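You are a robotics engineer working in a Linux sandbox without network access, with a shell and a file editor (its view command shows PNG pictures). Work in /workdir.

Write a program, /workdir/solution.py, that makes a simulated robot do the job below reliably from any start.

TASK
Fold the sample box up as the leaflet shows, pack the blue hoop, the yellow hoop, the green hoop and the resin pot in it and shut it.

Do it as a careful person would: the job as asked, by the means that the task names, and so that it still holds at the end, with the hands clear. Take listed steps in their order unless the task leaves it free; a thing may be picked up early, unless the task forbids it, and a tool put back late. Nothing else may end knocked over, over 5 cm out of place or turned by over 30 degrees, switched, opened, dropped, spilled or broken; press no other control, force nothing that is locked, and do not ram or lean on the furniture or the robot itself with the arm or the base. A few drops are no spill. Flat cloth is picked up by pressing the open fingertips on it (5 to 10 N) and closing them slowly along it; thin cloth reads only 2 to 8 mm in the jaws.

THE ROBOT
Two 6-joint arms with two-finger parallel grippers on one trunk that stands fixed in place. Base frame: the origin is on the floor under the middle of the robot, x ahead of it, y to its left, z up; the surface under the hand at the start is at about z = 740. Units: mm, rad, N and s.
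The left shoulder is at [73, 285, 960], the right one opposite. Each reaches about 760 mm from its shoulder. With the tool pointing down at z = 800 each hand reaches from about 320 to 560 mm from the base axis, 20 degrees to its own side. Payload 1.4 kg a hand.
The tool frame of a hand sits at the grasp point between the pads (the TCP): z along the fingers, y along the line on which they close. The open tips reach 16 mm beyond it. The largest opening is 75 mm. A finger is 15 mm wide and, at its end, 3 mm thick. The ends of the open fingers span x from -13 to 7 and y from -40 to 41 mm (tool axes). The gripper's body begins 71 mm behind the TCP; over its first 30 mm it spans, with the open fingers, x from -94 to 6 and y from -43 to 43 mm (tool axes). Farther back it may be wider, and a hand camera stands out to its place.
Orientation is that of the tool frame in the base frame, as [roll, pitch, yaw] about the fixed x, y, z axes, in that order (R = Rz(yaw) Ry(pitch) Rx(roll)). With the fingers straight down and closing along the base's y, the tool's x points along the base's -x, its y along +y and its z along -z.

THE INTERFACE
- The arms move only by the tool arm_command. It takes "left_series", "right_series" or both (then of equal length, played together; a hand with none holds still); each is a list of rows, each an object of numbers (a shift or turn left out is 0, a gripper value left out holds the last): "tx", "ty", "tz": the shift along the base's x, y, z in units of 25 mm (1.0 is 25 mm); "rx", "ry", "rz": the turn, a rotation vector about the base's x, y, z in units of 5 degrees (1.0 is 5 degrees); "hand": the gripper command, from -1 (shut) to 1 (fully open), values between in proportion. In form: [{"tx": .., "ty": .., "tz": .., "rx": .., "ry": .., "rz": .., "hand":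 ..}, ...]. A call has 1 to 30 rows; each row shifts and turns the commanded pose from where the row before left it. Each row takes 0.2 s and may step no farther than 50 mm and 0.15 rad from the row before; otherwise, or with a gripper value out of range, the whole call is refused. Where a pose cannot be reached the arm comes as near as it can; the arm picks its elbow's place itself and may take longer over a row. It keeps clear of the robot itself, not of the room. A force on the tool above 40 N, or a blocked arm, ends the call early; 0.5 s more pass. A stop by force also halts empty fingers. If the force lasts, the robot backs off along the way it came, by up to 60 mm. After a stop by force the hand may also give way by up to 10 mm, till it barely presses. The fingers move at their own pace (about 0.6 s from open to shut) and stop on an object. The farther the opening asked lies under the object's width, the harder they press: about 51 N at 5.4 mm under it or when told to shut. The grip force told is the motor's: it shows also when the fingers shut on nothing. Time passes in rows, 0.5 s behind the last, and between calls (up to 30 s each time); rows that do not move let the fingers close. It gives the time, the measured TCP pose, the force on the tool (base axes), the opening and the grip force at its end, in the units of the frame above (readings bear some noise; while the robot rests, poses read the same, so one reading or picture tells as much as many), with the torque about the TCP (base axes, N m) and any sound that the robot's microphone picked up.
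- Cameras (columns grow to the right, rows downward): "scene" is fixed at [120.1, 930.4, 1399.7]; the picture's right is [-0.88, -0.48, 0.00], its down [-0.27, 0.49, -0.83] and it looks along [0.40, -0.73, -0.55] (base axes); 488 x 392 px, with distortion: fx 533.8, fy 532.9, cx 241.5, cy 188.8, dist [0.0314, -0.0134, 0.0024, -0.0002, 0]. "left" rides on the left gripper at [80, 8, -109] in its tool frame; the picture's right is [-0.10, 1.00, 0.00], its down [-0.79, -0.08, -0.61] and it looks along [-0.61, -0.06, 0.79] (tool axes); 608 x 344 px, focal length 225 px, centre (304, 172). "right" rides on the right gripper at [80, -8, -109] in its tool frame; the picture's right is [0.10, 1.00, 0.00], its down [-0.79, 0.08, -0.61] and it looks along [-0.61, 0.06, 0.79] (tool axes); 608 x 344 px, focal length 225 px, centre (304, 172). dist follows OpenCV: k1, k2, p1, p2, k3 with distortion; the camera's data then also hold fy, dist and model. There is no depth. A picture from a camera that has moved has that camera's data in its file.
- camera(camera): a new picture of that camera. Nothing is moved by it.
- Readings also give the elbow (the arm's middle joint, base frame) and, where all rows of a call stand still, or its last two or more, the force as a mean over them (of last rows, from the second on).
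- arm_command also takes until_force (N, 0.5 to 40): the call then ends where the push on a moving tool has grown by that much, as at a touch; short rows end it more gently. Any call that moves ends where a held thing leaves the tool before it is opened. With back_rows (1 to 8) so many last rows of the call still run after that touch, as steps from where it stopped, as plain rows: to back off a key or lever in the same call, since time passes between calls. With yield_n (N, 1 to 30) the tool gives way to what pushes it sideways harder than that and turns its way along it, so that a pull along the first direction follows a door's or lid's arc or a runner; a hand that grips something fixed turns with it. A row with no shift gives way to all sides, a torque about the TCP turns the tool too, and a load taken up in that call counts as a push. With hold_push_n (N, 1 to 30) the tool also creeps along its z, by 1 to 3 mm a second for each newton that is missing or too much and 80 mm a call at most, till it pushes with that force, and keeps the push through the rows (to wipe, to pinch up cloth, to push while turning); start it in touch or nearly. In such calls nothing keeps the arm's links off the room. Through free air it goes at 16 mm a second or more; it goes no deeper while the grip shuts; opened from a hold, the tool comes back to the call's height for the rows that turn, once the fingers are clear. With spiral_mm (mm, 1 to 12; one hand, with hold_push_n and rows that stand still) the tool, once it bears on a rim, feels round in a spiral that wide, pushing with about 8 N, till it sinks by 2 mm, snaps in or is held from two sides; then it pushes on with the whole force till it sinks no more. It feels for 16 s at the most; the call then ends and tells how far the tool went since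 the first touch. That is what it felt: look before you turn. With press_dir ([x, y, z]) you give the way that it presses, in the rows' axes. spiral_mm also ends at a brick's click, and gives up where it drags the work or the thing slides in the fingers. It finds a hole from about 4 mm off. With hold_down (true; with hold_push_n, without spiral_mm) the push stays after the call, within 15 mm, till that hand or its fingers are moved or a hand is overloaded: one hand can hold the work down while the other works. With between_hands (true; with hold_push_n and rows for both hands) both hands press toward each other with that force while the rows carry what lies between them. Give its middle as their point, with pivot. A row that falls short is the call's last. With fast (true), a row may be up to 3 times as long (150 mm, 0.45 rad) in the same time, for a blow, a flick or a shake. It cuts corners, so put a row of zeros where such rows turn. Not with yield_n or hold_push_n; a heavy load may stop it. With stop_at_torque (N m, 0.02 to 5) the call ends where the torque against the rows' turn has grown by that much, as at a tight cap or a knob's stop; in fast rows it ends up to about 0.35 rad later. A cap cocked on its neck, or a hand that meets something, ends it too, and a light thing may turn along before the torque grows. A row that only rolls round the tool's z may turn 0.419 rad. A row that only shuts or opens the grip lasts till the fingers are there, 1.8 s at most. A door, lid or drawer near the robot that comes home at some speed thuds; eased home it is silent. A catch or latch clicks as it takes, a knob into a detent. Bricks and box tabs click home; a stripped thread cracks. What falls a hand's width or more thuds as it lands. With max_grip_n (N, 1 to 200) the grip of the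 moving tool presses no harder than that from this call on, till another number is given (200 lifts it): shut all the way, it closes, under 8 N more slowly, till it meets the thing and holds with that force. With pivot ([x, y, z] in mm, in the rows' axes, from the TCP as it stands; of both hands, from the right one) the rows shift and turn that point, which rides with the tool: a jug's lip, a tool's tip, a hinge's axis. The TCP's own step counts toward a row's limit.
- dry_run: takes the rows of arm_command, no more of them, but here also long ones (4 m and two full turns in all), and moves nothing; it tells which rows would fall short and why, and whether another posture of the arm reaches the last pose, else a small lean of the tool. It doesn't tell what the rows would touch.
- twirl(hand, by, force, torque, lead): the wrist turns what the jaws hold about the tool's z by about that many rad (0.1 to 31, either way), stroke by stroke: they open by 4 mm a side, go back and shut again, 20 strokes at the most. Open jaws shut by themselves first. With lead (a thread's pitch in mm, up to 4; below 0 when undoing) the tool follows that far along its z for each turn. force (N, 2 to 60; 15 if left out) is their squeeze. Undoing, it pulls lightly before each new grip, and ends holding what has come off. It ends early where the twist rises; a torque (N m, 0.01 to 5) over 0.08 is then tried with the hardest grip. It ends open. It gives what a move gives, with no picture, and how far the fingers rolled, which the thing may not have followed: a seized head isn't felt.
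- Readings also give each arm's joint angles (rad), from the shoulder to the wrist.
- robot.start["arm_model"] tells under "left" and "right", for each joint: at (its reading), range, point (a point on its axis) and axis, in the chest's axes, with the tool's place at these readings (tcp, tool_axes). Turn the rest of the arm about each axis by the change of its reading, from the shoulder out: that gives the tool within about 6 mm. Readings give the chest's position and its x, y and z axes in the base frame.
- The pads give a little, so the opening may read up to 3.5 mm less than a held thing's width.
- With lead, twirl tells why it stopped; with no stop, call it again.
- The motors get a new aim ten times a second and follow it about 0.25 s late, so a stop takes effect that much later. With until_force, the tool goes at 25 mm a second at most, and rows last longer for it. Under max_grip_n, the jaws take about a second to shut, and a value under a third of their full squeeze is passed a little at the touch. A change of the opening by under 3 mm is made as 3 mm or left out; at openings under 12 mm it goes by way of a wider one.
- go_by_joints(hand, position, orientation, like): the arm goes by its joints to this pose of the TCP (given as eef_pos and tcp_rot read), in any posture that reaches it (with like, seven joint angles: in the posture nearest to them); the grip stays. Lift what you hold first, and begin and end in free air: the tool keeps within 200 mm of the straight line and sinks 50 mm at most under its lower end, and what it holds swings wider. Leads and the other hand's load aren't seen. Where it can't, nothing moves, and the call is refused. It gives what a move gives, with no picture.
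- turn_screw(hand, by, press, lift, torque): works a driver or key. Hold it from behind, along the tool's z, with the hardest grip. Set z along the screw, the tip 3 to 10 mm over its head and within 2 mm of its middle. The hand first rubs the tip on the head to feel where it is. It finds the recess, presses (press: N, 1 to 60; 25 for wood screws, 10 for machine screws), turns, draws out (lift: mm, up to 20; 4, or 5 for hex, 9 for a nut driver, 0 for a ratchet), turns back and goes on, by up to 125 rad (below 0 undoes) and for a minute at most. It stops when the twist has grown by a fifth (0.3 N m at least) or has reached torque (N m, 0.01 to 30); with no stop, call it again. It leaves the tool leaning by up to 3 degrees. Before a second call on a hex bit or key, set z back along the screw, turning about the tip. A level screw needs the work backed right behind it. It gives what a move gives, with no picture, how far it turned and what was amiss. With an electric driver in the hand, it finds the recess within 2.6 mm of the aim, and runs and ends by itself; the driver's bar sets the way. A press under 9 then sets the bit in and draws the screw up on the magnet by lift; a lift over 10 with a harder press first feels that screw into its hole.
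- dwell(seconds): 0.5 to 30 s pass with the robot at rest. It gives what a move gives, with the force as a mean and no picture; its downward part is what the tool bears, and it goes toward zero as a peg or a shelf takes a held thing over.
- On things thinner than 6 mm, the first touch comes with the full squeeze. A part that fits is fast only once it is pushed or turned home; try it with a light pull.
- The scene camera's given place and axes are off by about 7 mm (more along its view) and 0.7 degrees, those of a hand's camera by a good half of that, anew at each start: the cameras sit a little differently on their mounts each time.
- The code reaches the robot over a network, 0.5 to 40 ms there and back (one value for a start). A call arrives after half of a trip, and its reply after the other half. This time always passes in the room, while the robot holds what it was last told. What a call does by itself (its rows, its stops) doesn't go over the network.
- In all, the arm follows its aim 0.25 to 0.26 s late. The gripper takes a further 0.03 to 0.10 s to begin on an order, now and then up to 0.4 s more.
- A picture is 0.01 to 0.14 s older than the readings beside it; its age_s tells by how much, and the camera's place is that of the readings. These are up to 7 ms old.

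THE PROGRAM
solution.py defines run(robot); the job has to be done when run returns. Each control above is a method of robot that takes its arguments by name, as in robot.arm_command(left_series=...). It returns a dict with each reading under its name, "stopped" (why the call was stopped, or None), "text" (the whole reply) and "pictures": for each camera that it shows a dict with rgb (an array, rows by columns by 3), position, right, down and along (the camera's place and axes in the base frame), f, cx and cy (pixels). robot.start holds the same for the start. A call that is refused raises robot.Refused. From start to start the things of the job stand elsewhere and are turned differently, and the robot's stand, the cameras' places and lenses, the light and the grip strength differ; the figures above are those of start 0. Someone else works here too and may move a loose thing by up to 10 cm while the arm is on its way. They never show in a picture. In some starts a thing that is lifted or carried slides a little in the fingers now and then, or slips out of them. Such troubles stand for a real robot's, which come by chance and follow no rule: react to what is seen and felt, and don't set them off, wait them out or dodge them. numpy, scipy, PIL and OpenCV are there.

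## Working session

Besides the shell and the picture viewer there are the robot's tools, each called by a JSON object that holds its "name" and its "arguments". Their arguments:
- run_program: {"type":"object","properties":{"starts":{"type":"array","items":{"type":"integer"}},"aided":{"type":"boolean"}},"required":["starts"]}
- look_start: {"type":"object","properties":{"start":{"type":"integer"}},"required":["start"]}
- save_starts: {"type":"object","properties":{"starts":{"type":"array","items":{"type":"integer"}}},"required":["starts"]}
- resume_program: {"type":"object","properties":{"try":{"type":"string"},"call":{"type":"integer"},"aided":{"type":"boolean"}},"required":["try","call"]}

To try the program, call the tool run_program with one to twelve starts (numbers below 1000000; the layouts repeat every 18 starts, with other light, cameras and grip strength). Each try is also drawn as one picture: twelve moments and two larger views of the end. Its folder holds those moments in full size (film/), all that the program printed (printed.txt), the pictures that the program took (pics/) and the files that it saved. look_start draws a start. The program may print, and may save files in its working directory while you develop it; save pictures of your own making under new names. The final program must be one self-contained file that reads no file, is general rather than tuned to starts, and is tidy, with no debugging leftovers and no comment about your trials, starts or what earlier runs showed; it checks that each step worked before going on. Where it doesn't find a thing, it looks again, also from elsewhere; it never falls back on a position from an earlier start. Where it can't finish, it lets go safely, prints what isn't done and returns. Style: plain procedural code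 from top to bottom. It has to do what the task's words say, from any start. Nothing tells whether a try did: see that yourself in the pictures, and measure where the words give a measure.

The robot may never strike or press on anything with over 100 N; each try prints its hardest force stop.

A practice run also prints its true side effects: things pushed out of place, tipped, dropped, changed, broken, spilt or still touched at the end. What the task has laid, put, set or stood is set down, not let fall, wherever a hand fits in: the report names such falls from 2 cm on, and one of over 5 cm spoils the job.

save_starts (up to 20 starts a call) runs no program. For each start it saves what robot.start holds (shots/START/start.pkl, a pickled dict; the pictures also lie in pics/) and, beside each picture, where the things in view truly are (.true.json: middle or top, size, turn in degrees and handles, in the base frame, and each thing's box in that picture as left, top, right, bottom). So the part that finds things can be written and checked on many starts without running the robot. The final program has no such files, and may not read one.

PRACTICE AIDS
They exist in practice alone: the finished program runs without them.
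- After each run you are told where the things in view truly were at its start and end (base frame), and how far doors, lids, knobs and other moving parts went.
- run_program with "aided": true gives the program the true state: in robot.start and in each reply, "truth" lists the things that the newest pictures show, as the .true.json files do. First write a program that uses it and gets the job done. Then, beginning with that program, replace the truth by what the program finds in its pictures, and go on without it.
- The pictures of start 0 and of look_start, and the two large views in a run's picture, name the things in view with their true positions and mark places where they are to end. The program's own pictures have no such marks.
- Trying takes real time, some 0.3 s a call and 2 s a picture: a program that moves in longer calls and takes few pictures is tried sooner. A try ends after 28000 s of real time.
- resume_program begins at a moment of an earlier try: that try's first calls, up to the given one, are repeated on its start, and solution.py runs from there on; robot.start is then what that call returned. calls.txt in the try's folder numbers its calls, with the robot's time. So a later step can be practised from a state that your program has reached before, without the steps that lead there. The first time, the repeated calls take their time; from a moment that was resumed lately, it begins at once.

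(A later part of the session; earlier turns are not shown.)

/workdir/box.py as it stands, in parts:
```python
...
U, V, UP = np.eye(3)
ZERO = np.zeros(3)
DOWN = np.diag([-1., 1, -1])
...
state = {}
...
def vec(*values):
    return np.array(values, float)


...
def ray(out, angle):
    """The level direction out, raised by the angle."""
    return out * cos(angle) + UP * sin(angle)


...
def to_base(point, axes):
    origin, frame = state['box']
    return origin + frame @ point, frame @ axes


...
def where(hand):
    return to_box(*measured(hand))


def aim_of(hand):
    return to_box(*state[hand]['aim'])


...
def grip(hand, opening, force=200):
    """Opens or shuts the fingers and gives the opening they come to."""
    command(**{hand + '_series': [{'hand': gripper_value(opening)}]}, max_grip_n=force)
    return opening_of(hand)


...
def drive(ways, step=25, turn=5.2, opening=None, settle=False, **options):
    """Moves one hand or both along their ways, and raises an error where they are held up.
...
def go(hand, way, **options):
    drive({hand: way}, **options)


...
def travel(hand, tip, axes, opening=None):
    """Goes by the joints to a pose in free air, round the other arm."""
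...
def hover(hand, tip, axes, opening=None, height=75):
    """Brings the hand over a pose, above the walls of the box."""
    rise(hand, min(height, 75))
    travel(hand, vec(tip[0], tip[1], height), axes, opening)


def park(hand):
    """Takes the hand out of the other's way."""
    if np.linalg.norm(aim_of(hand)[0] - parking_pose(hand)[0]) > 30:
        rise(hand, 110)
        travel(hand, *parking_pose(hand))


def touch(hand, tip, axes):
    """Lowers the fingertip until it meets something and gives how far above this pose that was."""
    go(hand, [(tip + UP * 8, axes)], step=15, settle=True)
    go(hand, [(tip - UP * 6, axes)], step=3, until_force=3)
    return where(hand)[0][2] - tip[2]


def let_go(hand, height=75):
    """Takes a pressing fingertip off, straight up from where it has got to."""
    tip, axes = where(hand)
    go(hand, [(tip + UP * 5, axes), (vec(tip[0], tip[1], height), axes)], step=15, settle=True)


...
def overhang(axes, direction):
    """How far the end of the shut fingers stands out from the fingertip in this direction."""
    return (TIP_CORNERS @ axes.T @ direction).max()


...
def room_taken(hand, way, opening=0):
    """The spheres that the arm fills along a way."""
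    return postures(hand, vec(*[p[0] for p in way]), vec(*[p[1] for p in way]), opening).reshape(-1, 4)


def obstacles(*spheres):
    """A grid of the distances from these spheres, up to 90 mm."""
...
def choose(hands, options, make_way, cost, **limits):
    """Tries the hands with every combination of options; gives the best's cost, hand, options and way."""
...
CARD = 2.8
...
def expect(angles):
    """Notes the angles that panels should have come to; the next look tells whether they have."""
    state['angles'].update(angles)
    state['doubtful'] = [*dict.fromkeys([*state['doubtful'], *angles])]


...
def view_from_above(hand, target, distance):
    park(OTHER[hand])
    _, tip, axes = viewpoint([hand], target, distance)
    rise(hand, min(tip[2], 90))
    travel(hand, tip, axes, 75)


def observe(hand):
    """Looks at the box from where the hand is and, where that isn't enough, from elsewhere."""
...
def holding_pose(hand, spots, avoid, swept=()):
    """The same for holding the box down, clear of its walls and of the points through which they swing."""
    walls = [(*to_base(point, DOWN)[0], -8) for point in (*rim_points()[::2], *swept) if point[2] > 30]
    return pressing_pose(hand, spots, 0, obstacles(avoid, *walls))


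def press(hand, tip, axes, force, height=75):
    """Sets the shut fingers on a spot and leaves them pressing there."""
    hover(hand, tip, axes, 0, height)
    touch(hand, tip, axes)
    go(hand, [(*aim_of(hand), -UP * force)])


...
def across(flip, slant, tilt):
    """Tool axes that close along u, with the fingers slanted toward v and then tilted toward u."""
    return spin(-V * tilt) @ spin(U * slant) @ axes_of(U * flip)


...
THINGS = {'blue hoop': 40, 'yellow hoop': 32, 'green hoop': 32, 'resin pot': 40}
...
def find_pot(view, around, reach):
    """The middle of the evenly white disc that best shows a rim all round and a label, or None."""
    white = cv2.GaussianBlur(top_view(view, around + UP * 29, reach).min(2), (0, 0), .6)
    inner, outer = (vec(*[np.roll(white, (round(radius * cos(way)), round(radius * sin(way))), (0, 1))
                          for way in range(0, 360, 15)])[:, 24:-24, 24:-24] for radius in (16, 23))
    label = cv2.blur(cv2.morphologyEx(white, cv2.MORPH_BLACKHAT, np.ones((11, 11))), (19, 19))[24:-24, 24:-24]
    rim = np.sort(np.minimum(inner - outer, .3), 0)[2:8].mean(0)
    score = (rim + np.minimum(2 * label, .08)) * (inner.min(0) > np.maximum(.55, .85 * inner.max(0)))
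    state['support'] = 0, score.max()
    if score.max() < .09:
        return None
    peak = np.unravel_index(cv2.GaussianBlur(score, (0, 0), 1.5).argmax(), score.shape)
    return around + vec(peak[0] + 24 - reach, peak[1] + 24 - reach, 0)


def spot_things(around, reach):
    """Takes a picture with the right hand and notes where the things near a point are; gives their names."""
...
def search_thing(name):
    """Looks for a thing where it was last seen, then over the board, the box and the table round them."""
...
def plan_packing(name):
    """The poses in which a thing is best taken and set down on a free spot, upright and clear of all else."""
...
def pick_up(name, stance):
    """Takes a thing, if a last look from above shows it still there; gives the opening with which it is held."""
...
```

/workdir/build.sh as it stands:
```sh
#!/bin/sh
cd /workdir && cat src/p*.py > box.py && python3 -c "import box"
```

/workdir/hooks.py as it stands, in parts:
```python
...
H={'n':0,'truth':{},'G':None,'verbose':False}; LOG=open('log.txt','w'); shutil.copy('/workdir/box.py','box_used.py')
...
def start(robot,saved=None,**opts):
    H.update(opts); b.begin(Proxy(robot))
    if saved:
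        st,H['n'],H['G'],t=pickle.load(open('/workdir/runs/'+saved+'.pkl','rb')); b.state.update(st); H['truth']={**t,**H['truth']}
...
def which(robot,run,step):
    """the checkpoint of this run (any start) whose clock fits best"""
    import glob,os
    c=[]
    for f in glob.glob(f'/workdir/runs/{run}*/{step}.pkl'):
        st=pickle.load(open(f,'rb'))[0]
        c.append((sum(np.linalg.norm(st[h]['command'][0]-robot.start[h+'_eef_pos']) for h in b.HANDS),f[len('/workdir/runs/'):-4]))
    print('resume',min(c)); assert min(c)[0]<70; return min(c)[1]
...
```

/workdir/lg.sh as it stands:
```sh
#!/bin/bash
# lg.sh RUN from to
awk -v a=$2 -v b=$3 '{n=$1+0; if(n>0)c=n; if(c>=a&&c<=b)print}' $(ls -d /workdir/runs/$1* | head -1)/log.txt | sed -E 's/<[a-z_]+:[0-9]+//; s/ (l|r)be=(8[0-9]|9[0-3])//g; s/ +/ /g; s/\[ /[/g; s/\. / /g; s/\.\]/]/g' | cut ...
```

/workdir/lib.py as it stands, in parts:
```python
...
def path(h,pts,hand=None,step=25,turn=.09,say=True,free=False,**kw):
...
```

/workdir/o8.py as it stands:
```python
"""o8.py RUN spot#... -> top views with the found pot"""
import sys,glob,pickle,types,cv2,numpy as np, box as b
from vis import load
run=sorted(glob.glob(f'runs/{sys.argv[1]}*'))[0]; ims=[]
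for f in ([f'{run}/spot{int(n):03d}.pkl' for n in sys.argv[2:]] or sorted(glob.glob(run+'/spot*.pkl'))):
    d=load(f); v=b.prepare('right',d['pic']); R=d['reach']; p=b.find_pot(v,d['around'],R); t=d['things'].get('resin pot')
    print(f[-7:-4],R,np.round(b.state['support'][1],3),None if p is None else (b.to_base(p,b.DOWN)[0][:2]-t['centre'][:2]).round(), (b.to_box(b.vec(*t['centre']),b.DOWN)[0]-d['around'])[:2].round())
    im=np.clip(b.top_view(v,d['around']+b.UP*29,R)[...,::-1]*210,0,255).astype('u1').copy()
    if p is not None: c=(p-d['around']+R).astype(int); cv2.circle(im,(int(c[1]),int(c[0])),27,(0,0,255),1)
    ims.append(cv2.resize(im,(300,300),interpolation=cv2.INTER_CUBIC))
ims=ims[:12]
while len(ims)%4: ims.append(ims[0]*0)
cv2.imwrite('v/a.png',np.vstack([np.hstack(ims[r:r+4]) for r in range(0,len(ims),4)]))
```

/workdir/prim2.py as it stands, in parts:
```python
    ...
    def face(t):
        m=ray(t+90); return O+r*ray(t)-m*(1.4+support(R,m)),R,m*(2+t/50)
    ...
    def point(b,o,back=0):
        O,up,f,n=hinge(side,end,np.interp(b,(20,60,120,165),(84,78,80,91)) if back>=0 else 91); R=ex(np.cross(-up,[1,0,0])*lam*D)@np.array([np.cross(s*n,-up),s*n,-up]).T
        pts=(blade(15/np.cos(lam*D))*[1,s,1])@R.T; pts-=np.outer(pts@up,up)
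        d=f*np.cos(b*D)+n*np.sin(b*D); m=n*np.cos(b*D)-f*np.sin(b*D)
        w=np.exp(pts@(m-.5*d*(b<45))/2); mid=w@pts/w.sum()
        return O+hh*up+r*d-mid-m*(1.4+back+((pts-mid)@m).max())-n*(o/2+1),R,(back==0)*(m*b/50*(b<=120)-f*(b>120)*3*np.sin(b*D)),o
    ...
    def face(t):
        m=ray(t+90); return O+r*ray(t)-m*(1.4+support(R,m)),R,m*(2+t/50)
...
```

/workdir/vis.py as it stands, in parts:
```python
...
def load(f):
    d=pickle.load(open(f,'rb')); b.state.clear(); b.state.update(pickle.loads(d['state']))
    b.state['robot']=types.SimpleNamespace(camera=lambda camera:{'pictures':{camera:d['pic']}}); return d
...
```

View /workdir/runs/089_start0/film.png

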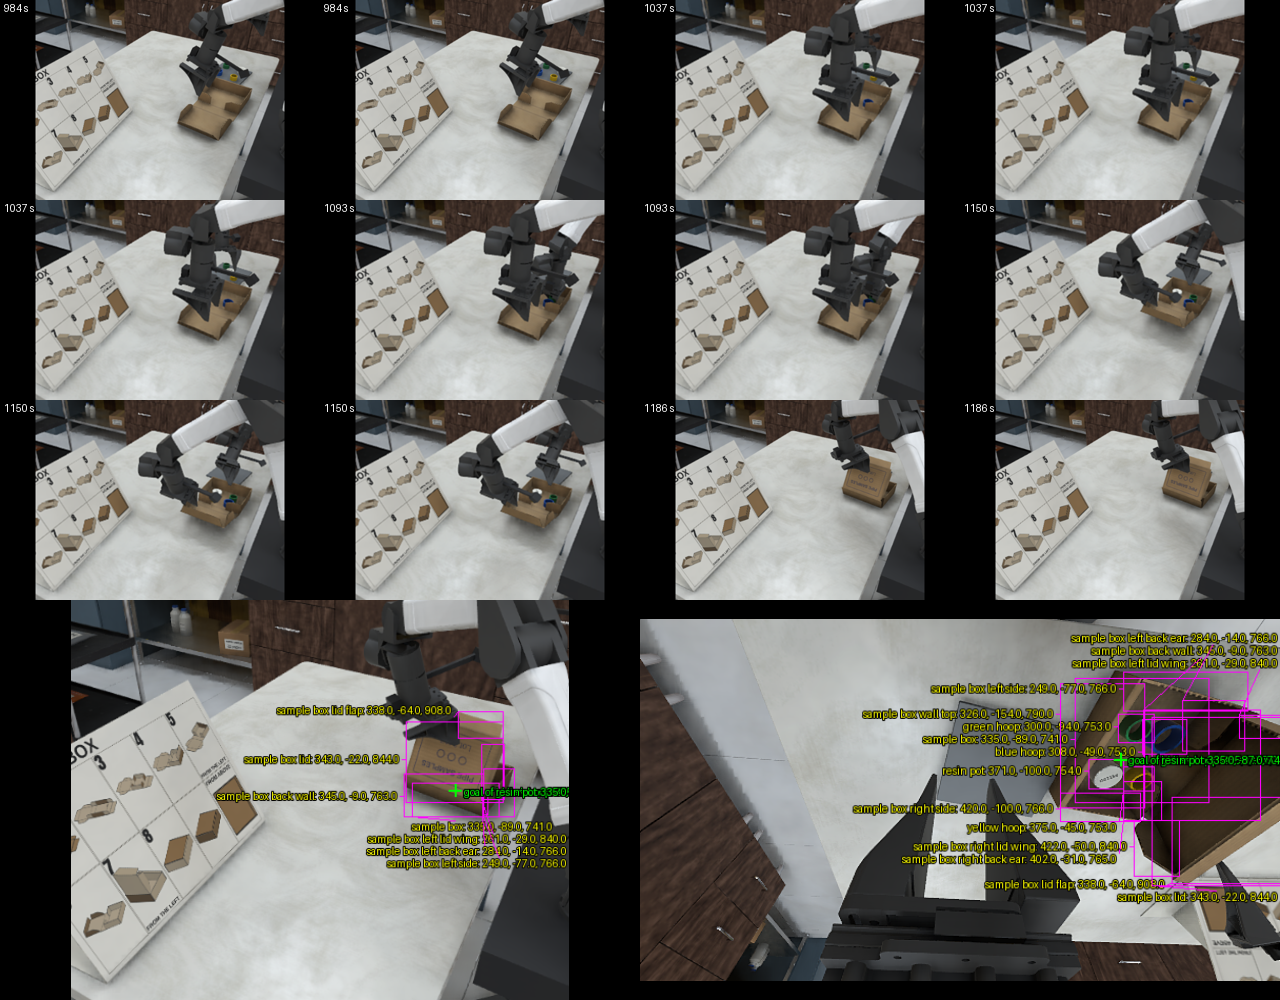

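```bash
cd /workdir
cat > src/p7.py <<'EOF'


# ---------------------------------------------------------------- shutting

def lid_point(angle, reach, inward=0):
    """A point of the lid, which has come up by the angle together with the back wall."""
    wall = np.interp(angle, (0, 65, 104), (0, 50, 90))
    return vec(69, 0, CARD / 2) + 48.4 * ray(U, wall) + reach * ray(U, angle) + inward * ray(U, angle + 90)


def lifting_way(flip, slant, top):
    """The way in which the lid is lifted by its pinched flap."""
    flap = state['angles']['lid flap']
    return [(lid_point(angle, 128) + 18 * ray(U, angle + flap), across(flip, slant, angle + flap - 90))
            for angle in np.linspace(0, top, 6)]


def lid_push(flip, slant, v, angle, clear=0):
    """The waypoint in which the shut fingers push the lid over: at first by its edge, then by its face."""
    axes, inward = across(flip, slant, np.interp(angle, (20, 110, 180), (-32, -26, -20))), ray(U, angle + 90)
    if angle < 75:
        edge = lid_point(angle, 128, -CARD / 2) + V * v
        return edge + 20 * axes[:, 2] + U * (overhang(axes, -U) + 5 + clear), axes
    reach = np.interp(angle, (95, 150), (104, 75))
    return lid_point(angle, reach, -CARD / 2 - overhang(axes, inward) - clear) + V * v, axes


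def flap_push(flip, slant, v, angle, flap, clear=0):
    """The waypoint with the lower of two open fingers on the flap's face and the upper one over the lid."""
    axes, inward = across(flip, slant, 45), ray(U, angle + flap + 90)
    finger = lid_point(angle, 128) + 23 * ray(U, angle + flap) - inward * (CARD / 2 + clear) + V * v
    return finger + axes[:, 1] * flip * 15, axes, ray(U, angle - 180) * max(0, flap - 54) * .045


def plan_shutting():
    """The stances of the right hand at the flap and of the left one behind the lid, its lifting way and the hold."""
    def front_way(*stance):
        return [flap_push(*stance, *step) for step in ((150, 54, 10), (156, 112), (169, 106))]

    _, _, front, way = choose(['right'], [(1, -1), range(-30, 31, 10), (-25, 0, 25)], front_way,
                              lambda flip, slant, v: abs(slant) * .3 + abs(v) * .2, opening=29)
    _, _, behind, way = choose(['left'], [(1, -1), range(-30, 31, 10), (-30, 0, 30)],
                               lambda *stance: [lid_push(*stance, angle) for angle in (12, 47, 80, 120, 152, 180)],
                               lambda flip, slant, v: abs(slant) * .3 + abs(v) * .1,
                               avoid=obstacles(room_taken('right', way, 29)))
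    lifting = choose(['left'], [(1, -1), range(-20, 21, 10), (60, 70, 80)], lifting_way,
                     lambda flip, slant, top: abs(slant) * .3 + 80 - top, opening=30)[3]
    swept = [lid_point(angle, 128) + ray(U, angle + 56) * reach + V * v
             for angle in (100, 110, 120) for reach in (0, 20, 39) for v in range(-75, 76, 15)]
    things = [(*to_base(place + UP * 10, DOWN)[0], THINGS[name] / 2 - 15) for name, place in state['things'].items()]
    hold = holding_pose('right', [vec(u, v, CARD) for u in (-25, -10, 5) for v in (-8, 8)],
                        np.vstack([room_taken('left', lifting + way[:4], 30), *things]), swept)[1]
    return front, behind, lifting, hold


def lift_lid(way):
    """Lifts the flat lid by its flap, so that it stays far enough off the table for a finger to get under it."""
    tip, axes = way[0]
    go('left', [(tip - axes[:, 2] * 45, axes), (tip, axes)], step=15, settle=True)
    grip('left', 0, 10)
    go('left', way[1:], step=15)
    go('left', way[4:1:-1], step=15)
    tip, axes = aim_of('left')
    go('left', [(tip, axes, ZERO, 30), (tip, axes), (tip - axes[:, 2] * 50, axes)], max_grip_n=200)


def swing_lid(behind, start):
    """Pushes the lid over from behind until it leans over the box."""
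    angles = [angle for angle in (12, 30, 47, 65, 80, 95, 110, 120) if angle >= start]
    tip, axes = lid_push(*behind, angles[0], 25)
    travel('left', vec(tip[0] + 20, tip[1], max(130, tip[2] + 40)), axes, 0)
    go('left', [(tip, axes)], settle=True)
    go('left', [lid_push(*behind, angle) for angle in angles], step=12)


def tuck_flap(front, behind):
    """Bends the flap in behind the front wall, with the left hand as a stop at the back wall, and lowers the lid."""
    tip, axes = where('right')
    go('right', [(tip + UP * 5, axes), (vec(tip[0] - 40, tip[1], 70), axes), (vec(-130, tip[1], 80), axes)], step=15)
    tip, slanted, _ = flap_push(*front, 150, 54, 10)
    travel('right', tip - U * 50, slanted, 29)
    on_lid, axes = lid_push(*behind, 152)
    go('left', [lid_push(*behind, angle) for angle in (130, 140, 152)], step=8)
    go('right', [(tip, slanted)], step=10, settle=True)
    go('right', [flap_push(*front, *step) for step in ((152, 59), (156, 62))], step=6)
    stop = vec(68.4 + overhang(axes, -U), on_lid[1], 42)
    go('left', [(on_lid + UP * 8, axes), (vec(92, stop[1], 75), axes), (stop + U * 14, axes)])
    go('left', [(stop, axes)], step=4)
    for steps in ([(156, flap) for flap in (70, 80, 90, 100, 112)], ((160, 110), (163, 109), (166, 108), (169, 106))):
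        way = [flap_push(*front, *step) for step in steps]
        drive({'left': [(stop, axes, -point[2]) for point in way], 'right': way}, step=12)
    drive({'left': [(stop + U * 14, axes)], 'right': [way[-1][:2]]}, step=4)
    go('left', [(vec(92, stop[1], 85), axes), lid_push(*behind, 168, 20)])
    go('left', [lid_push(*behind, 168)], step=6)
    go('right', [(way[-1][0] - slanted[:, 2] * back, slanted) for back in (15, 70)], step=10)
    go('left', [lid_push(*behind, angle) for angle in (174, 181)], step=4, until_force=12)
    let_go('left', 120)


def shut_lid():
    front, behind, lifting, (tip, axes) = plan_shutting()
    park('right')
    hover('left', lifting[0][0] - lifting[0][1][:, 2] * 50, lifting[0][1], 30, 90)
    observe('left')
    press('right', tip, axes, 14, 90)
    lift_lid(lifting)
    swing_lid(behind, 12)
    tuck_flap(front, behind)
    expect({'back wall': 90, 'lid': 90})
    view_from_above('left', V * 90, 300)
    observe('left')
EOF
sed -i 's/^SPOTS = .*/SPOTS = [vec(-11, 48, 0), vec(-11, -48, 0), vec(36, 36, 0), vec(36, -36, 0)]/' src/p6.py
./build.sh
cat > solution.py <<'EOF'
import sys; sys.path.insert(0,'/workdir')
from hooks import *
from box import *
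import box as b
def run(robot):
    start(robot,saved=which(robot,'087','raise_wings_and_flap'),cheat=True)
    state['things']={}
    for k in range(3):
        search_thing('resin pot'); stance,spot,final=plan_packing('resin pot')
        if pick_up('resin pot',stance): break
    tip,axes=aim_of('right'); tip=vec(-230,85,0)
    travel('right',tip+UP*64,axes); print(touch('right',tip+UP*4,axes)); grip('right',60); let_go('right',80)
    for d,dist in ((ZERO,260),(U*60,300),(-V*70,380),(-U*70,380)):
        view_from_above('right',tip+d,dist); b.spot_things(tip+d,dist//2)
    steps('pack','shut_lid')
EOF
```

```text
(no output)
```

{"name": "resume_program", "arguments": {"try": "087_start0", "call": 539, "aided": true}}

```text
start 0: the program ran to its end; ended at 1170 s after 127 calls; force stops 0; side effects: none; picture: runs/090_start0/film.png
truly, at the start (base frame, mm): sample box middle [375.0, 17.0, 741.0], turned -80.0 degrees; blue hoop middle [428.0, -212.0, 758.0], turned 169.0 degrees; sample box inside top [377.0, 17.0, 743.0], turned -80.0 degrees; yellow hoop middle [350.0, -197.0, 758.0], turned 169.0 degrees; green hoop middle [413.0, -295.0, 758.0], turned 169.0 degrees; resin pot middle [334.0, -280.0, 759.0], turned 169.0 degrees; sample box front wall middle [283.0, 1.0, 741.0], turned to -0.0 degrees (shut 90.0, open 0.0); sample box wall top middle [256.0, -3.0, 741.0], turned to -0.0 degrees (shut 90.0, open 0.0); sample box inner wall middle [230.0, -8.0, 741.0], turned to -0.0 degrees (shut 90.0, open 0.0); sample box left front ear middle [263.0, 110.0, 741.0], turned to -0.0 degrees (shut 90.0, open 0.0); sample box right front ear middle [300.0, -108.0, 741.0], turned to -0.0 degrees (shut 90.0, open 0.0); sample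 board middle [381.0, -246.0, 744.0], turned 169.0 degrees; sample box left side middle [357.0, 126.0, 741.0], turned to 0.0 degrees (shut 90.0, open 0.0); sample box right side middle [394.0, -92.0, 741.0], turned to 0.0 degrees (shut 90.0, open 0.0); sample box back wall middle [467.0, 33.0, 741.0], turned to -0.0 degrees (shut 90.0, open 0.0); sample box left back ear middle [448.0, 141.0, 741.0], turned to 0.0 degrees (shut 90.0, open 0.0)
truly, at the end (base frame, mm): sample box middle [339.0, -33.0, 741.0], turned -4.0 degrees; blue hoop middle [288.0, -39.0, 753.0], turned 70.0 degrees; sample box inside top [339.0, -31.0, 743.0], turned -4.0 degrees; green hoop middle [310.0, 5.0, 753.0], turned -94.0 degrees; sample box lid flap middle [359.0, 222.0, 758.0], turned to 56.4 degrees (shut 90.0, open 0.0); sample box left lid wing middle [274.0, 157.0, 759.0], turned to 96.5 degrees (shut 90.0, open 0.0); sample board middle [382.0, -251.0, 744.0], turned 171.0 degrees; sample box lid middle [353.0, 148.0, 742.0], turned to 0.1 degrees (shut 90.0, open 0.0); sample box right lid wing middle [434.0, 144.0, 760.0], turned to 93.2 degrees (shut 90.0, open 0.0); sample box wall top middle [334.0, -99.0, 790.0], turned to 80.3 degrees (shut 90.0, open 0.0); sample box front wall middle [334.0, -102.0, 766.0], turned to 89.5 degrees (shut 90.0, open 0.0); sample box inner wall middle [334.0, -95.0, 767.0], turned to 98.7 degrees (shut 90.0, open 0.0); sample box left back ear middle [284.0, 40.0, 766.0], turned to 83.6 degrees (shut 90.0, open 0.0); sample box back wall middle [346.0, 60.0, 741.0], turned to 0.0 degrees (shut 90.0, open 0.0); sample box right back ear middle [403.0, 28.0, 765.0], turned to 89.2 degrees (shut 90.0, open 0.0); sample box right side middle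 [425.0, -40.0, 766.0], turned to 91.1 degrees (shut 90.0, open 0.0)
truly, parts that move: sample box front wall turns from 90 (shut) to 0 (open) degrees: -0 at the start, -0 to 89.5 on the way, 89.5 at the end; sample box wall top turns from 90 (shut) to 0 (open) degrees: -0 at the start, -0 to 80.3 on the way, 80.3 at the end; sample box inner wall turns from 90 (shut) to 0 (open) degrees: -0 at the start, -0 to 98.7 on the way, 98.7 at the end; sample box left front ear turns from 90 (shut) to 0 (open) degrees: -0 at the start, -0 to -0 on the way, -0 at the end; sample box right front ear turns from 90 (shut) to 0 (open) degrees: -0 at the start, -0 to -0 on the way, -0 at the end; sample box left side turns from 90 (shut) to 0 (open) degrees: 0 at the start, 0 to 88.8 on the way, 88.8 at the end; sample box right side turns from 90 (shut) to 0 (open) degrees: 0 at the start, 0 to 91.1 on the way, 91.1 at the end; sample box back wall turns from 90 (shut) to 0 (open) degrees: -0 at the start, -0 to -0 on the way, 0 at the end
resume (np.float64(7.4468671887219795), '087_start0/raise_wings_and_flap')
-2.8138303536863987
586 LOOK r observe:868<pack:1510 True 168 1.00 [349.3 -33.6  85.6] err [-3.2 -0.9 -0.2]
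! 596 1070s pick_up:1482<pack:1507 stopped in row 5 (right hand): the held thing left the tool; the commanded pose is now the
Traceback (most recent call last):
  File "/workdir/box.py", line 1503, in pack
    search_thing(loose[0])
    ~~~~~~~~~~~~^^^^^^^^^^
  File "/workdir/box.py", line 1434, in search_thing
    raise RuntimeError(f'the {name} was not found')
RuntimeError: the resin pot was not found
```

```bash
cd /workdir && ./lg.sh 090_start0 539 670 150 | sed -E 's/\| .*tab\([-0-9.,]+\)//' | awk '/SPOT|grip|CHOOSE/ || ($1>=590 && $1<=602)'; python3 o8.py 090 $(ls runs/090_start0/spot*.pkl | sed -E 's/.*spot([0-9]+).pkl/\1/' | awk '($1>=563 && $1<=571)|| $1>=650' | head -12)
```

```text
542 SPOT search_thing:1432 0.38 blue [-178.3 -107.4] e[12.1 -3.3] yellow [-171.3 -27.1] e[11.7 -3.4] green [-262.9 -100.5] e[11.9 -4.9] resin [-256 -1
CHOOSE plan_packing:1460 0 right (180, 300, 0)
544 SPOT pick_up:1472 -0.00
547 SPOT search_thing:1432 0.38 blue [-175.5 -105.9] e[10.8 -0.3] yellow [-168.9 -25.3] e[10.1 -0.9] green [-260.2 -99.7] e[11.4 -2.1] resin [-209 -57
CHOOSE plan_packing:1460 5 right (180, 300, 0)
549 SPOT pick_up:1472 0.38 blue [-177.9 -104.4] e[9.1 -2.6] yellow [-172.5 -30 ] e[14.4 -4.9] green [-255.8 -100.6] e[12.6 2.1] resin [-209 -61.9] e[1
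553 1002s grip:207 R 1 [-207.5 -63.6 7.7] e [-1.5 0.8 -0.9] F [-0 0 0] o38.8 g11 | fw=90 iw=99 lfe=90 lw=96 ls=89 lf=56 rfe=90 rw=93 rs=91 wt=80 tab(-
558 1010s grip:207 R 1 [-230 85 1.2] e [-0.6 -4.1 0.3] F [1 1 1] o60.0 g0 | fw=90 iw=99 lfe=90 lw=96 ls=89 lf=56 rfe=90 rw=93 rs=91 wt=80 tab(-61.5,1.
561 SPOT run:14 0.34 yellow [-168.4 -26.4] e[11.2 -0.4] resin [-231 81] e[9.8 -1.7]
563 SPOT run:14 0.26 yellow [-170.5 -28.8] e[13.5 -2.7] resin [-231 79] e[11.8 -1.8]
565 SPOT run:14 0.36 blue [-176.3 -105.9] e[10.8 -1.1] yellow [-170 -25.9] e[10.6 -2 ] green [-260.7 -99.1] e[10.8 -2.6] resin [-232 80] e[10.8 -2.7]
567 SPOT run:14 0.33 green [-268.8 -91.5] e[2.5 -10 ] resin [-234 80] e[10.6 -4.7]
572 SPOT search_thing:1432 0.02 blue [-177.9 -103.4] e[15.6 -0.8] yellow [-171 -22.1] e[14.1 -1.8] green [-263.6 -96 ] e[15.8 -3.7]
CHOOSE plan_packing:1460 0 right (40, 300, 0)
574 SPOT pick_up:1472 0.00 blue [-177.7 -101 ] e[13.3 -0.4]
578 1040s grip:207 R 1 [-177.1 -103.5 8.1] e [1.1 2.2 -0.8] F [-1 1 0] o38.2 g11 | fw=90 iw=99 lfe=90 lw=96 ls=89 lf=56 rfe=90 rw=93 rs=91 wt=80 tab(-
583 1050s grip:207 R 1 [-12 49.7 7.7] e [1.2 1 -0.1] F [0 0 1] o52.2 g0 
587 SPOT pack:1511 -0.00 blue [-10.1 50.7] e[10 -0.7]
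589 SPOT search_thing:1432 0.37 yellow [-170.1 -24.6] e[11.7 -3.1] green [-260.6 -97.7] e[12.7 -2.9] resin [-229 79.9] e[14 -1.8]
CHOOSE plan_packing:1460 0 right (0, 60, 0)
590 1061s travel:328 R 22 [-172.1 -24.6 66 ] e [0.4 -0.9 -0.2] F [0 -2 0] o75.0 g0 | fw=90 iw=99 lfe=90 lw=96 ls=89 lf=56 rfe=90 rw=93 rs=91 wt=80 tab
591 SPOT pick_up:1472 -0.00 yellow [-167.3 -27.3] e[14.7 -0.5]
592 1062s pick_up:1475 R 3 [-169.3 -27.3 36 ] e [-0.7 -0.8 -0.4] F [0 -0 -0] o54.0 g0 | fw=90 iw=99 lfe=90 lw=96 ls=89 lf=56 rfe=90 rw=93 rs=91 wt=80 
593 1065s pick_up:1476 R 11 [-169.3 -27.3 -6 ] e [-1.1 -0.6 11.4] F [2 -2 4] o54.0 g0 | fw=90 iw=99 lfe=90 lw=96 ls=89 lf=56 rfe=90 rw=93 rs=91 wt=80 
594 1066s pick_up:1478 R 1 [-170.5 -28 8.4] e [-2.4 1.4 0.1] F [1 -0 -0] o54.0 g0 | fw=90 iw=99 lfe=90 lw=96 ls=89 lf=56 rfe=90 rw=93 rs=91 wt=80 tab(
595 1068s grip:207 R 1 [-170.5 -28 8.4] e [-3.2 1.8 0.7] F [0 -1 0] o31.2 g12 | fw=90 iw=99 lfe=90 lw=96 ls=89 lf=56 rfe=90 rw=93 rs=91 wt=80 tab(-61.
596 1070s pick_up:1482 R 5 [-170.5 -28 66 ] e [-2.5 0.5 1.3] F [0 0 -1] o20.0 g0 | fw=90 iw=99 lfe=90 lw=96 ls=89 lf=56 rfe=90 rw=93 rs=91 wt=80 tab(-
597 1073s travel:328 R 10 [-12 -49.7 64 ] e [-0.2 2.1 -0.3] F [-1 2 1] o0.0 g9 | fw=90 iw=99 lfe=90 lw=96 ls=89 lf=56 rfe=90 rw=93 rs=91 wt=80 tab(-61
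598 1074s rise:334 R 2 [-12 -49.7 90 ] e [1.3 0.2 -0.6] F [0 -0 -0] o0.0 g9 | fw=90 iw=99 lfe=90 lw=96 ls=89 lf=56 rfe=90 rw=93 rs=91 wt=80 tab(-61.5,
599 1075s travel:328 R 4 [6.6 24.8 115.7] e [-0.2 0.5 -1.4] F [2 -1 -0] o74.8 g0 | fw=90 iw=99 lfe=90 lw=96 ls=89 lf=56 rfe=90 rw=93 rs=91 wt=80 tab(-
600 LOOK r observe:868 True 200 1.00 [354.4 -33.2 85.2] err [1.9 -0.5 -0.6]
601 SPOT pack:1511 -0.00 blue [-8.6 51.7] e[14.2 1.5]
602 1077s travel:328 R 5 [-152.4 -7 155.6] e [-2.5 -1 1.6] F [1 -1 -0] o74.8 g0 | fw=90 iw=99 lfe=90 lw=96 ls=89 lf=56 rfe=90 rw=93 rs=91 wt=80 tab(-6
603 SPOT search_thing:1432 0.02 yellow [-154.8 -33.8] e[15.3 -0.3] green [-259 -95.6] e[14.2 -1.2]
CHOOSE plan_packing:1460 0 right (260, 60, 0)
605 SPOT pick_up:1472 0.01 yellow [-156.3 -32.5] e[13.9 -1.7]
609 1090s grip:207 R 1 [-154.5 -31.7 8.1] e [1.5 1.4 -0.2] F [0 -1 0] o31.6 g8 | fw=90 iw=99 lfe=90 lw=96 ls=89 lf=56 rfe=90 rw=93 rs=91 wt=80 tab(-61
614 1101s grip:207 R 1 [-12 -49.7 4 ] e [1.6 0 -0.5] F [-1 1 -0] o45.6 g0 | fw=90 iw=99 lfe=90 lw=96 ls=89 lf=56 rfe=90 rw=93 rs=91 wt=80 tab(-61.5,1.
618 SPOT pack:1511 0.00 blue [-8.9 51.7] e[13.7 1.1] yellow [-8.4 -51.9] e[16 1.2]
620 SPOT search_thing:1432 0.03 green [-262.1 -97 ] e[15.4 -4.3]
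CHOOSE plan_packing:1460 14 right (280, 15, -20)
622 SPOT pick_up:1472 0.03 green [-262.9 -94.3] e[12.7 -4.8]
626 1118s grip:207 R 1 [-262.3 -96.4 8.7] e [1.2 0.1 -0.4] F [-0 -1 -0] o30.8 g10 | fw=90 iw=99 lfe=90 lw=96 ls=89 lf=56 rfe=90 rw=93 rs=91 wt=80 tab(
631 1127s grip:207 R 1 [37.2 36.3 5.8] e [2.6 -0.8 0.4] F [-2 1 0] o44.6 g0 | fw=90 iw=99 lfe=90 lw=96 ls=89 lf=56 rfe=90 rw=93 rs=91 wt=80 tab(-61.5,
635 SPOT pack:1511 0.00 blue [-8.9 50.7] e[12.8 -1.1] yellow [-8.6 -52.8] e[15 -0.2] green [37.8 31.8] e[12.9 0.1]
637 SPOT search_thing:1432 0.33 resin [-228 81.9] e[15.9 -2.4]
CHOOSE plan_packing:1460 18 right (0, 345, -20)
639 SPOT pick_up:1472 0.15 resin [-234 82.9] e[14.5 -8.4]
643 1143s grip:207 R 1 [-232 83.3 3.5] e [0.3 4.5 -0.3] F [-1 1 -0] o39.2 g13 | fw=90 iw=99 lfe=90 lw=96 ls=89 lf=56 rfe=90 rw=93 rs=91 wt=80 tab(-61.
648 1152s grip:207 R 1 [37.2 -36.3 5.8] e [-0.1 -1.1 -0.7] F [1 -1 -1] o52.8 g0 | fw=90 iw=99 lfe=90 lw=96 ls=89 lf=56 rfe=90 rw=93 rs=91 wt=80 tab(-6
652 SPOT pack:1511 0.00 blue [-10.7 50.6] e[13.5 -2.2] yellow [-10.3 -52.9] e[15.7 -1.2] green [36 31.8] e[13.6 -1 ]
654 SPOT search_thing:1432 0.02
656 SPOT search_thing:1432 0.04
658 SPOT search_thing:1432 0.05 blue [-8.3 49.6] e[14.7 0 ] yellow [-8.6 -53.2] e[16.2 0.4] green [38.1 30.8] e[14.7 1 ]
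660 SPOT search_thing:1432 0.02 blue [-9.1 49.4] e[14.8 -0.7] yellow [-9.4 -53 ] e[15.9 -0.3] green [37.5 30.4] e[15 0.4]
662 SPOT search_thing:1432 0.03
664 SPOT search_thing:1432 0.04
666 SPOT search_thing:1432 0.04
563 150 0.258 [12. -2.] [-60.   6.]
565 190 0.357 [11. -3.] [-0. 76.]
567 190 0.332 [11. -5.] [70.  6.]
652 110 0.0 None [ 40. -26.]
654 150 0.022 None [ 274. -109.]
656 190 0.036 None [254.  27.]
658 150 0.046 None [ 40. -26.]
660 190 0.024 None [147.   0.]
662 190 0.032 None [ 254. -103.]
664 190 0.041 None [254. 157.]
666 190 0.036 None [384.  27.]
```

View /workdir/v/a.png

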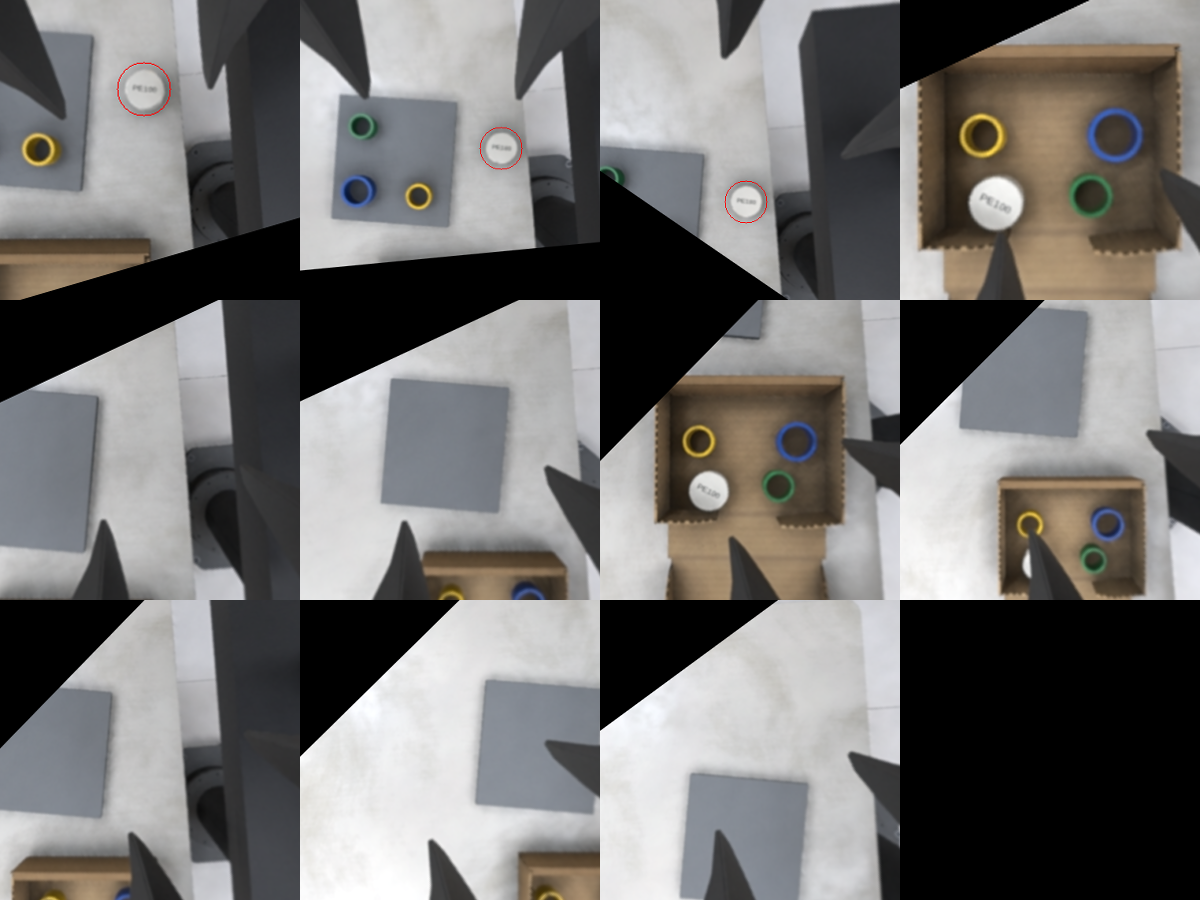

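```bash
cd /workdir && sed -i 's/np.maximum(.55, .85 \* inner.max(0))/np.maximum(.45, .6 * inner.max(0))/' src/p6.py && ./build.sh && for r in 088 089 090; do python3 o8.py $r | awk '{printf "%s:%s%s ", $1,$3,($4=="None"?"-":$4$5$6)}'; echo; done
cat > solution.py <<'EOF'
import sys; sys.path.insert(0,'/workdir')
from hooks import *
from box import *
import box as b
def run(robot):
    start(robot,saved='087_start0/raise_wings_and_flap',cheat=True)
    st=pickle.loads(pickle.load(open('/workdir/runs/090_start0/spot652.pkl','rb'))['state']); st.pop('reply'); state.update(st); H['n']=652
    b.spot_things(ZERO,110)
    steps('pack','shut_lid')
EOF
```

```text
544:0.38[12.-3.][-38. 546:0.0- 555:0.38[12.-2.][-74. 557:0.004- 570:0.013- 572:0.04- 574:0.042- 587:0.024- 589:0.38[17.-6.][12. 591:0.013- 604:0.033- 606:0.038- 608:0.036- 611:0.063- 613:0.019- 616:0.026- 618:0.025- 621:0.027- 
542:0.38[12.-4.][-39. 544:0.38[9.-8.] 556:0.38[10.-2.][ 558:0.036- 560:0.38[11.-4.][ 562:0.038- 566:0.38[11.-2.][-30. 568:0.0- 581:0.022- 583:0.38[12.-2.][-35. 585:0.38[16.-1.][-36. 598:0.038- 600:0.38[17.-3.][56. 603:-0.0- 617:0.028- 619:0.38[17.-2.][ 621:0.38[12.-2.][ 634:0.38[15.-3.][ 
542:0.38[11.-4.][-39. 544:0.38[8.-7.] 547:0.38[10.-2.][ 549:0.38[14.-1.][ 561:0.34[9.-2.] 563:0.258[11.-1.][-60. 565:0.357[11.-3.][-0. 567:0.332[10.-6.][70. 572:0.027- 574:0.014- 587:0.019- 589:0.373[15.-2.][-57. 591:0.021- 601:0.037- 603:0.058- 605:0.017- 618:0.044- 620:0.034- 622:0.026- 635:0.032- 637:0.325[15.-2.][ 639:0.155[13.-9.][ 652:0.38[12.-2.][ 654:0.058- 656:0.039- 658:0.379[15.-0.][ 660:0.035- 662:0.033- 664:0.043- 666:0.036- 
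```

{"name": "resume_program", "arguments": {"try": "090_start0", "call": 652, "aided": true}}

```text
start 0: the program ran to its end; ended at 1223 s after 37 calls; force stops 0; side effects: sb goods was pushed out of place; sample box lid is still touched; sb yellow was dropped, not set down; yellow hoop was let fall 9 cm into its place; picture: runs/091_start0/film.png
truly, at the start (base frame, mm): sample box middle [375.0, 17.0, 741.0], turned -80.0 degrees; blue hoop middle [428.0, -212.0, 758.0], turned 169.0 degrees; sample box inside top [377.0, 17.0, 743.0], turned -80.0 degrees; yellow hoop middle [350.0, -197.0, 758.0], turned 169.0 degrees; green hoop middle [413.0, -295.0, 758.0], turned 169.0 degrees; resin pot middle [334.0, -280.0, 759.0], turned 169.0 degrees; sample box front wall middle [283.0, 1.0, 741.0], turned to -0.0 degrees (shut 90.0, open 0.0); sample box wall top middle [256.0, -3.0, 741.0], turned to -0.0 degrees (shut 90.0, open 0.0); sample box inner wall middle [230.0, -8.0, 741.0], turned to -0.0 degrees (shut 90.0, open 0.0); sample box left front ear middle [263.0, 110.0, 741.0], turned to -0.0 degrees (shut 90.0, open 0.0); sample box right front ear middle [300.0, -108.0, 741.0], turned to -0.0 degrees (shut 90.0, open 0.0); sample board middle [381.0, -246.0, 744.0], turned 169.0 degrees; sample box left side middle [357.0, 126.0, 741.0], turned to 0.0 degrees (shut 90.0, open 0.0); sample box right side middle [394.0, -92.0, 741.0], turned to 0.0 degrees (shut 90.0, open 0.0); sample box back wall middle [467.0, 33.0, 741.0], turned to -0.0 degrees (shut 90.0, open 0.0); sample box left back ear middle [448.0, 141.0, 741.0], turned to 0.0 degrees (shut 90.0, open 0.0)
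truly, at the end (base frame, mm): sample box middle [325.0, -148.0, 741.0], turned 2.0 degrees; blue hoop middle [275.0, -154.0, 753.0], turned 76.0 degrees; sample box inside top [325.0, -147.0, 743.0], turned 2.0 degrees; yellow hoop middle [361.0, -156.0, 753.0], turned -111.0 degrees; green hoop middle [296.0, -108.0, 753.0], turned -75.0 degrees; resin pot middle [370.0, -107.0, 754.0], turned 156.0 degrees; sample box lid flap middle [322.0, -60.0, 914.0], turned to 56.7 degrees (shut 90.0, open 0.0); sample box lid middle [322.0, -44.0, 839.0], turned to 45.1 degrees (shut 90.0, open 0.0); sample box left lid wing middle [243.0, -64.0, 842.0], turned to 96.5 degrees (shut 90.0, open 0.0); sample box right lid wing middle [403.0, -60.0, 842.0], turned to 93.1 degrees (shut 90.0, open 0.0); sample box left back ear middle [263.0, -82.0, 766.0], turned to 85.2 degrees (shut 90.0, open 0.0); sample box back wall middle [322.0, -62.0, 758.0], turned to 44.3 degrees (shut 90.0, open 0.0); sample box right back ear middle [382.0, -81.0, 765.0], turned to 89.2 degrees (shut 90.0, open 0.0); sample box wall top middle [327.0, -214.0, 790.0], turned to 80.3 degrees (shut 90.0, open 0.0); sample box left side middle [238.0, -151.0, 766.0], turned to 88.8 degrees (shut 90.0, open 0.0); sample box left front ear middle [269.0, -216.0, 766.0], turned to 89.6 degrees (shut 90.0, open 0.0)
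truly, parts that move: sample box front wall turns from 90 (shut) to 0 (open) degrees: -0 at the start, -0 to 89.5 on the way, 89.5 at the end; sample box wall top turns from 90 (shut) to 0 (open) degrees: -0 at the start, -0 to 80.3 on the way, 80.3 at the end; sample box inner wall turns from 90 (shut) to 0 (open) degrees: -0 at the start, -0 to 98.8 on the way, 98.8 at the end; sample box left front ear turns from 90 (shut) to 0 (open) degrees: -0 at the start, -0 to 89.6 on the way, 89.6 at the end; sample box right front ear turns from 90 (shut) to 0 (open) degrees: -0 at the start, -0 to -0 on the way, -0 at the end; sample box left side turns from 90 (shut) to 0 (open) degrees: 0 at the start, 0 to 88.8 on the way, 88.8 at the end; sample box right side turns from 90 (shut) to 0 (open) degrees: 0 at the start, 0 to 91.1 on the way, 91.1 at the end; sample box back wall turns from 90 (shut) to 0 (open) degrees: -0 at the start, -0 to 90.5 on the way, 44.3 at the end
SAVED pack call 655 06:37 1158s [352.1 -30.3  86.3] fw=90 iw=99 lbe=84 lfe=90 lw=96 ls=89 lf=56 rbe=89 rfe=90 rw=93 rs=91 wt=80
658 LOOK l observe:868<shut_lid:1618 True 206 0.98 [347.8 -25.8  85.4] err [-3.7  3.9 -0.4]
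689 LOOK l observe:868<shut_lid:1625 False 128 0.60 [347.8 -25.8  85.4] err [  9.7 121.8  -6.4] bw=90/44 l=90/45
SAVED shut_lid call 689 06:40 1223s [ 338.1 -147.6   91.8] bw=44 fw=90 iw=99 lbe=85 lfe=90 lw=96 ls=89 l=45 lf=57 rbe=89 rfe=90 rw=93 rs=91 wt=80
```

```bash
cd /workdir && ./lg.sh 091_start0 655 690 260 | sed -E 's/ (fw|iw|lfe|rfe|ls|rs|wt)=[-0-9.]+//g; s/tab\([-0-9.,]+\)//; s/ lw=96//; s/ rw=93//'; ls runs/091_start0/film
```

```text
655 LOOK r observe:868 True 220 1.00 [352.1 -30.3 86.3] err [0.5 -0.7 0.5]
SAVED pack call 655 06:37 1158s [352.1 -30.3 86.3] lf=56
CHOOSE plan_shutting:1554 0 right (1, 0, 0)
CHOOSE plan_shutting:1556 0 left (1, 0, 0)
CHOOSE plan_shutting:1560 23 left (1, -10, 60)
656 1162s travel:328 R 20 [-302.4 32.5 190 ] e [2.6 -3.8 0.6] F [1 -2 1] o74.8 g0 | lf=56  
657 1164s travel:328 L 6 [284 8.7 90 ] e [5.4 1.1 -1.6] F [1 -0 1] o29.6 g0 | lf=56  
658 LOOK l observe:868 True 206 0.98 [347.8 -25.8 85.4] err [-3.7 3.9 -0.4]
659 1167s travel:328 R 9 [-10 8 90] e [-2.9 2.9 -0.6] F [-0 -0 2] o0.0 g39 | lf=56  
660 1168s touch:352 R 6 [-10 8 11.8] e [2.5 0.1 0.6] F [1 -0 1] o0.0 g39 | lf=56  
661 1170s touch:353 R 5 [-10 8 -2.2] e [3.7 -0.3 3.5] F [-1 0 3] o0.0 g39 | lf=56  
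662 1172s press:1118 R 4 [-10 8 1.3] e [2 0.3 -2.9] F [-2 -1 16] o0.0 g39 | lf=56  
663 1173s lift_lid:1573 L 7 [255.7 0 16.1] e [-1.3 0.8 1.9] F [0 -1 0] o29.6 g0 r [-1 0 15] | lf=56  
664 1176s grip:207 L 1 [255.7 0 16.1] e [-1.2 -2 1.1] F [-0 1 1] o2.6 g19 r [-1 -0 15] | lf=55  
665 1179s lift_lid:1575 L 15 [158.9 -0 163.5] e [0.9 -5.4 -0.4] F [2 -1 -2] o2.6 g19 r [-1 1 14] | bw=45 l=13 lf=58  
666 1181s lift_lid:1576 L 9 [235.3 -0 86.5] e [-0.3 -2.2 0.7] F [-1 -1 1] o2.6 g19 r [-1 1 13] | bw=20 l=2 lf=57  
667 1183s lift_lid:1578 L 4 [244.7 8.7 134.8] e [-0.4 -4.8 -0 ] F [-0 0 -0] o29.6 g0 r [-2 -1 14] | bw=16 lf=56  
668 1184s travel:328 L 4 [283.4 0 130 ] e [1.5 -2.3 -0.7] F [-1 2 0] o0.0 g40 r [-1 -0 13] | bw=16 lf=56  
669 1186s swing_lid:1586 L 5 [263.4 0 17.4] e [-1.5 2.7 0.9] F [1 0 1] o0.0 g39 r [-0 1 13] | bw=16 lf=56  
670 1192s swing_lid:1587 L 30 [32.3 0 135.4] e [3.8 -1.5 -0.8] F [2 1 1] o0.0 g39 r [-0 1 14] | bw=90 l=20 lf=56  
671 1193s swing_lid:1587 L 1 [25.8 0 129.7] e [4.1 -1.5 -0.8] F [3 2 1] o0.0 g40 r [0 -0 13] | bw=90 l=25 lf=56  
672 1197s tuck_flap:1593 R 16 [-130 8.2 80 ] e [0.9 -1.3 -0.6] F [0 -0 -1] o0.0 g39 | bw=75 l=13 lf=56  
673 1198s travel:328 R 3 [-106.9 0 125.5] e [-1.2 -2.4 -2.2] F [-1 0 -0] o29.0 g0 | bw=75 l=13 lf=56  
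674 1200s tuck_flap:1597 L 8 [3.5 -0 86.4] e [3 -3 -0.7] F [2 1 1] o0.0 g39 | bw=84 l=13 lf=56  
675 1202s tuck_flap:1598 R 5 [-56.9 -0 125.5] e [1.1 0.1 0.3] F [-1 1 0] o29.0 g0 | bw=78 l=13 lf=56  
676 1203s tuck_flap:1599 R 5 [-56.3 -0 99.4] e [0.2 -0.4 -0.7] F [-1 -0 2] o29.0 g0 | bw=78 l=13 lf=56  
677 1205s tuck_flap:1601 L 7 [84.2 -0 42 ] e [1.7 0.3 1 ] F [0 0 1] o0.0 g40 r [1 -0 1] | bw=41 l=9 lf=57  
678 1207s tuck_flap:1602 L 4 [70.2 0 42 ] e [1.7 -3.4 0 ] F [2 1 2] o0.0 g39 r [0 0 0] | bw=41 l=9 lf=57  
679 1208s tuck_flap:1605 L 5 [70.2 0 42 ] e [-3.9 -6.1 1.9] F [1 1 0] o0.0 g40 R 5 [-39.5 0 89.5] e [2.7 -0.9 1 ] F [-0 1 0] o29.0 g0 | bw=42 l=9 lf=57  
680 1210s tuck_flap:1605 L 4 [70.2 0 42 ] e [-4 -5 0.9] F [-0 -2 1] o0.0 g39 R 4 [-45.4 -0 61.8] e [2 -0.5 0.9] F [-0 -0 1] o29.0 g0 | bw=41 l=9 lf=57  
681 1211s tuck_flap:1606 L 4 [84.2 -0 42 ] e [-0.8 -4.1 -0.7] F [1 1 -1] o0.0 g39 R 4 [-45.4 -0 61.8] e [1.3 -1.5 0 ] F [-0 1 1] o29.0 g0 | bw=41 l=8 lf=57  
682 1212s tuck_flap:1607 L 6 [0.2 0 86.6] e [0.8 -2.6 1.5] F [2 2 3] o0.0 g39 | bw=61 l=14 lf=60  
683 1214s tuck_flap:1608 L 4 [-4 -0 67.1] e [-0.3 -0.8 2.7] F [2 -0 5] o0.0 g39 | bw=31 l=53 lf=74  
684 1216s tuck_flap:1609 R 8 [-94.9 0 111.3] e [1.3 -0.9 0.7] F [0 -0 -1] o29.0 g0 | bw=30 l=54 lf=74  
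685 1218s tuck_flap:1610 L 5 [-6 0 50.6] e [1.5 -0.4 2 ] F [3 -0 5] o0.0 g39 | bw=8 l=80 lf=72  
686 1219s let_go:360 L 6 [-4.5 -0.4 120 ] e [1.8 -3.2 -0.4] F [-0 -0 -1] o0.0 g39 | bw=37 l=46 lf=57  
687 1221s travel:328 R 8 [-307.1 23.2 190 ] e [2 -2.8 -0.4] F [-1 0 -2] o29.0 g0 | bw=37 l=45 lf=57  
688 1223s travel:328 L 6 [14.9 69.6 155.6] e [-0.5 -0.9 0.2] F [-0 -1 -0] o75.0 g0 | bw=44 l=45 lf=57  
689 LOOK l observe:868 False 128 0.60 [347.8 -25.8 85.4] err [9.7 121.8 -6.4] bw=90/44 l=90/45
SAVED shut_lid call 689 06:40 1223s [338.1 -147.6 91.8] bw=44 l=45 lf=57
00_984s.png
01_984s.png
02_1037s.png
03_1037s.png
04_1092s.png
05_1092s.png
06_1151s.png
07_1151s.png
08_1213s.png
09_1213s.png
10_1223s.png
11_1223s.png
```

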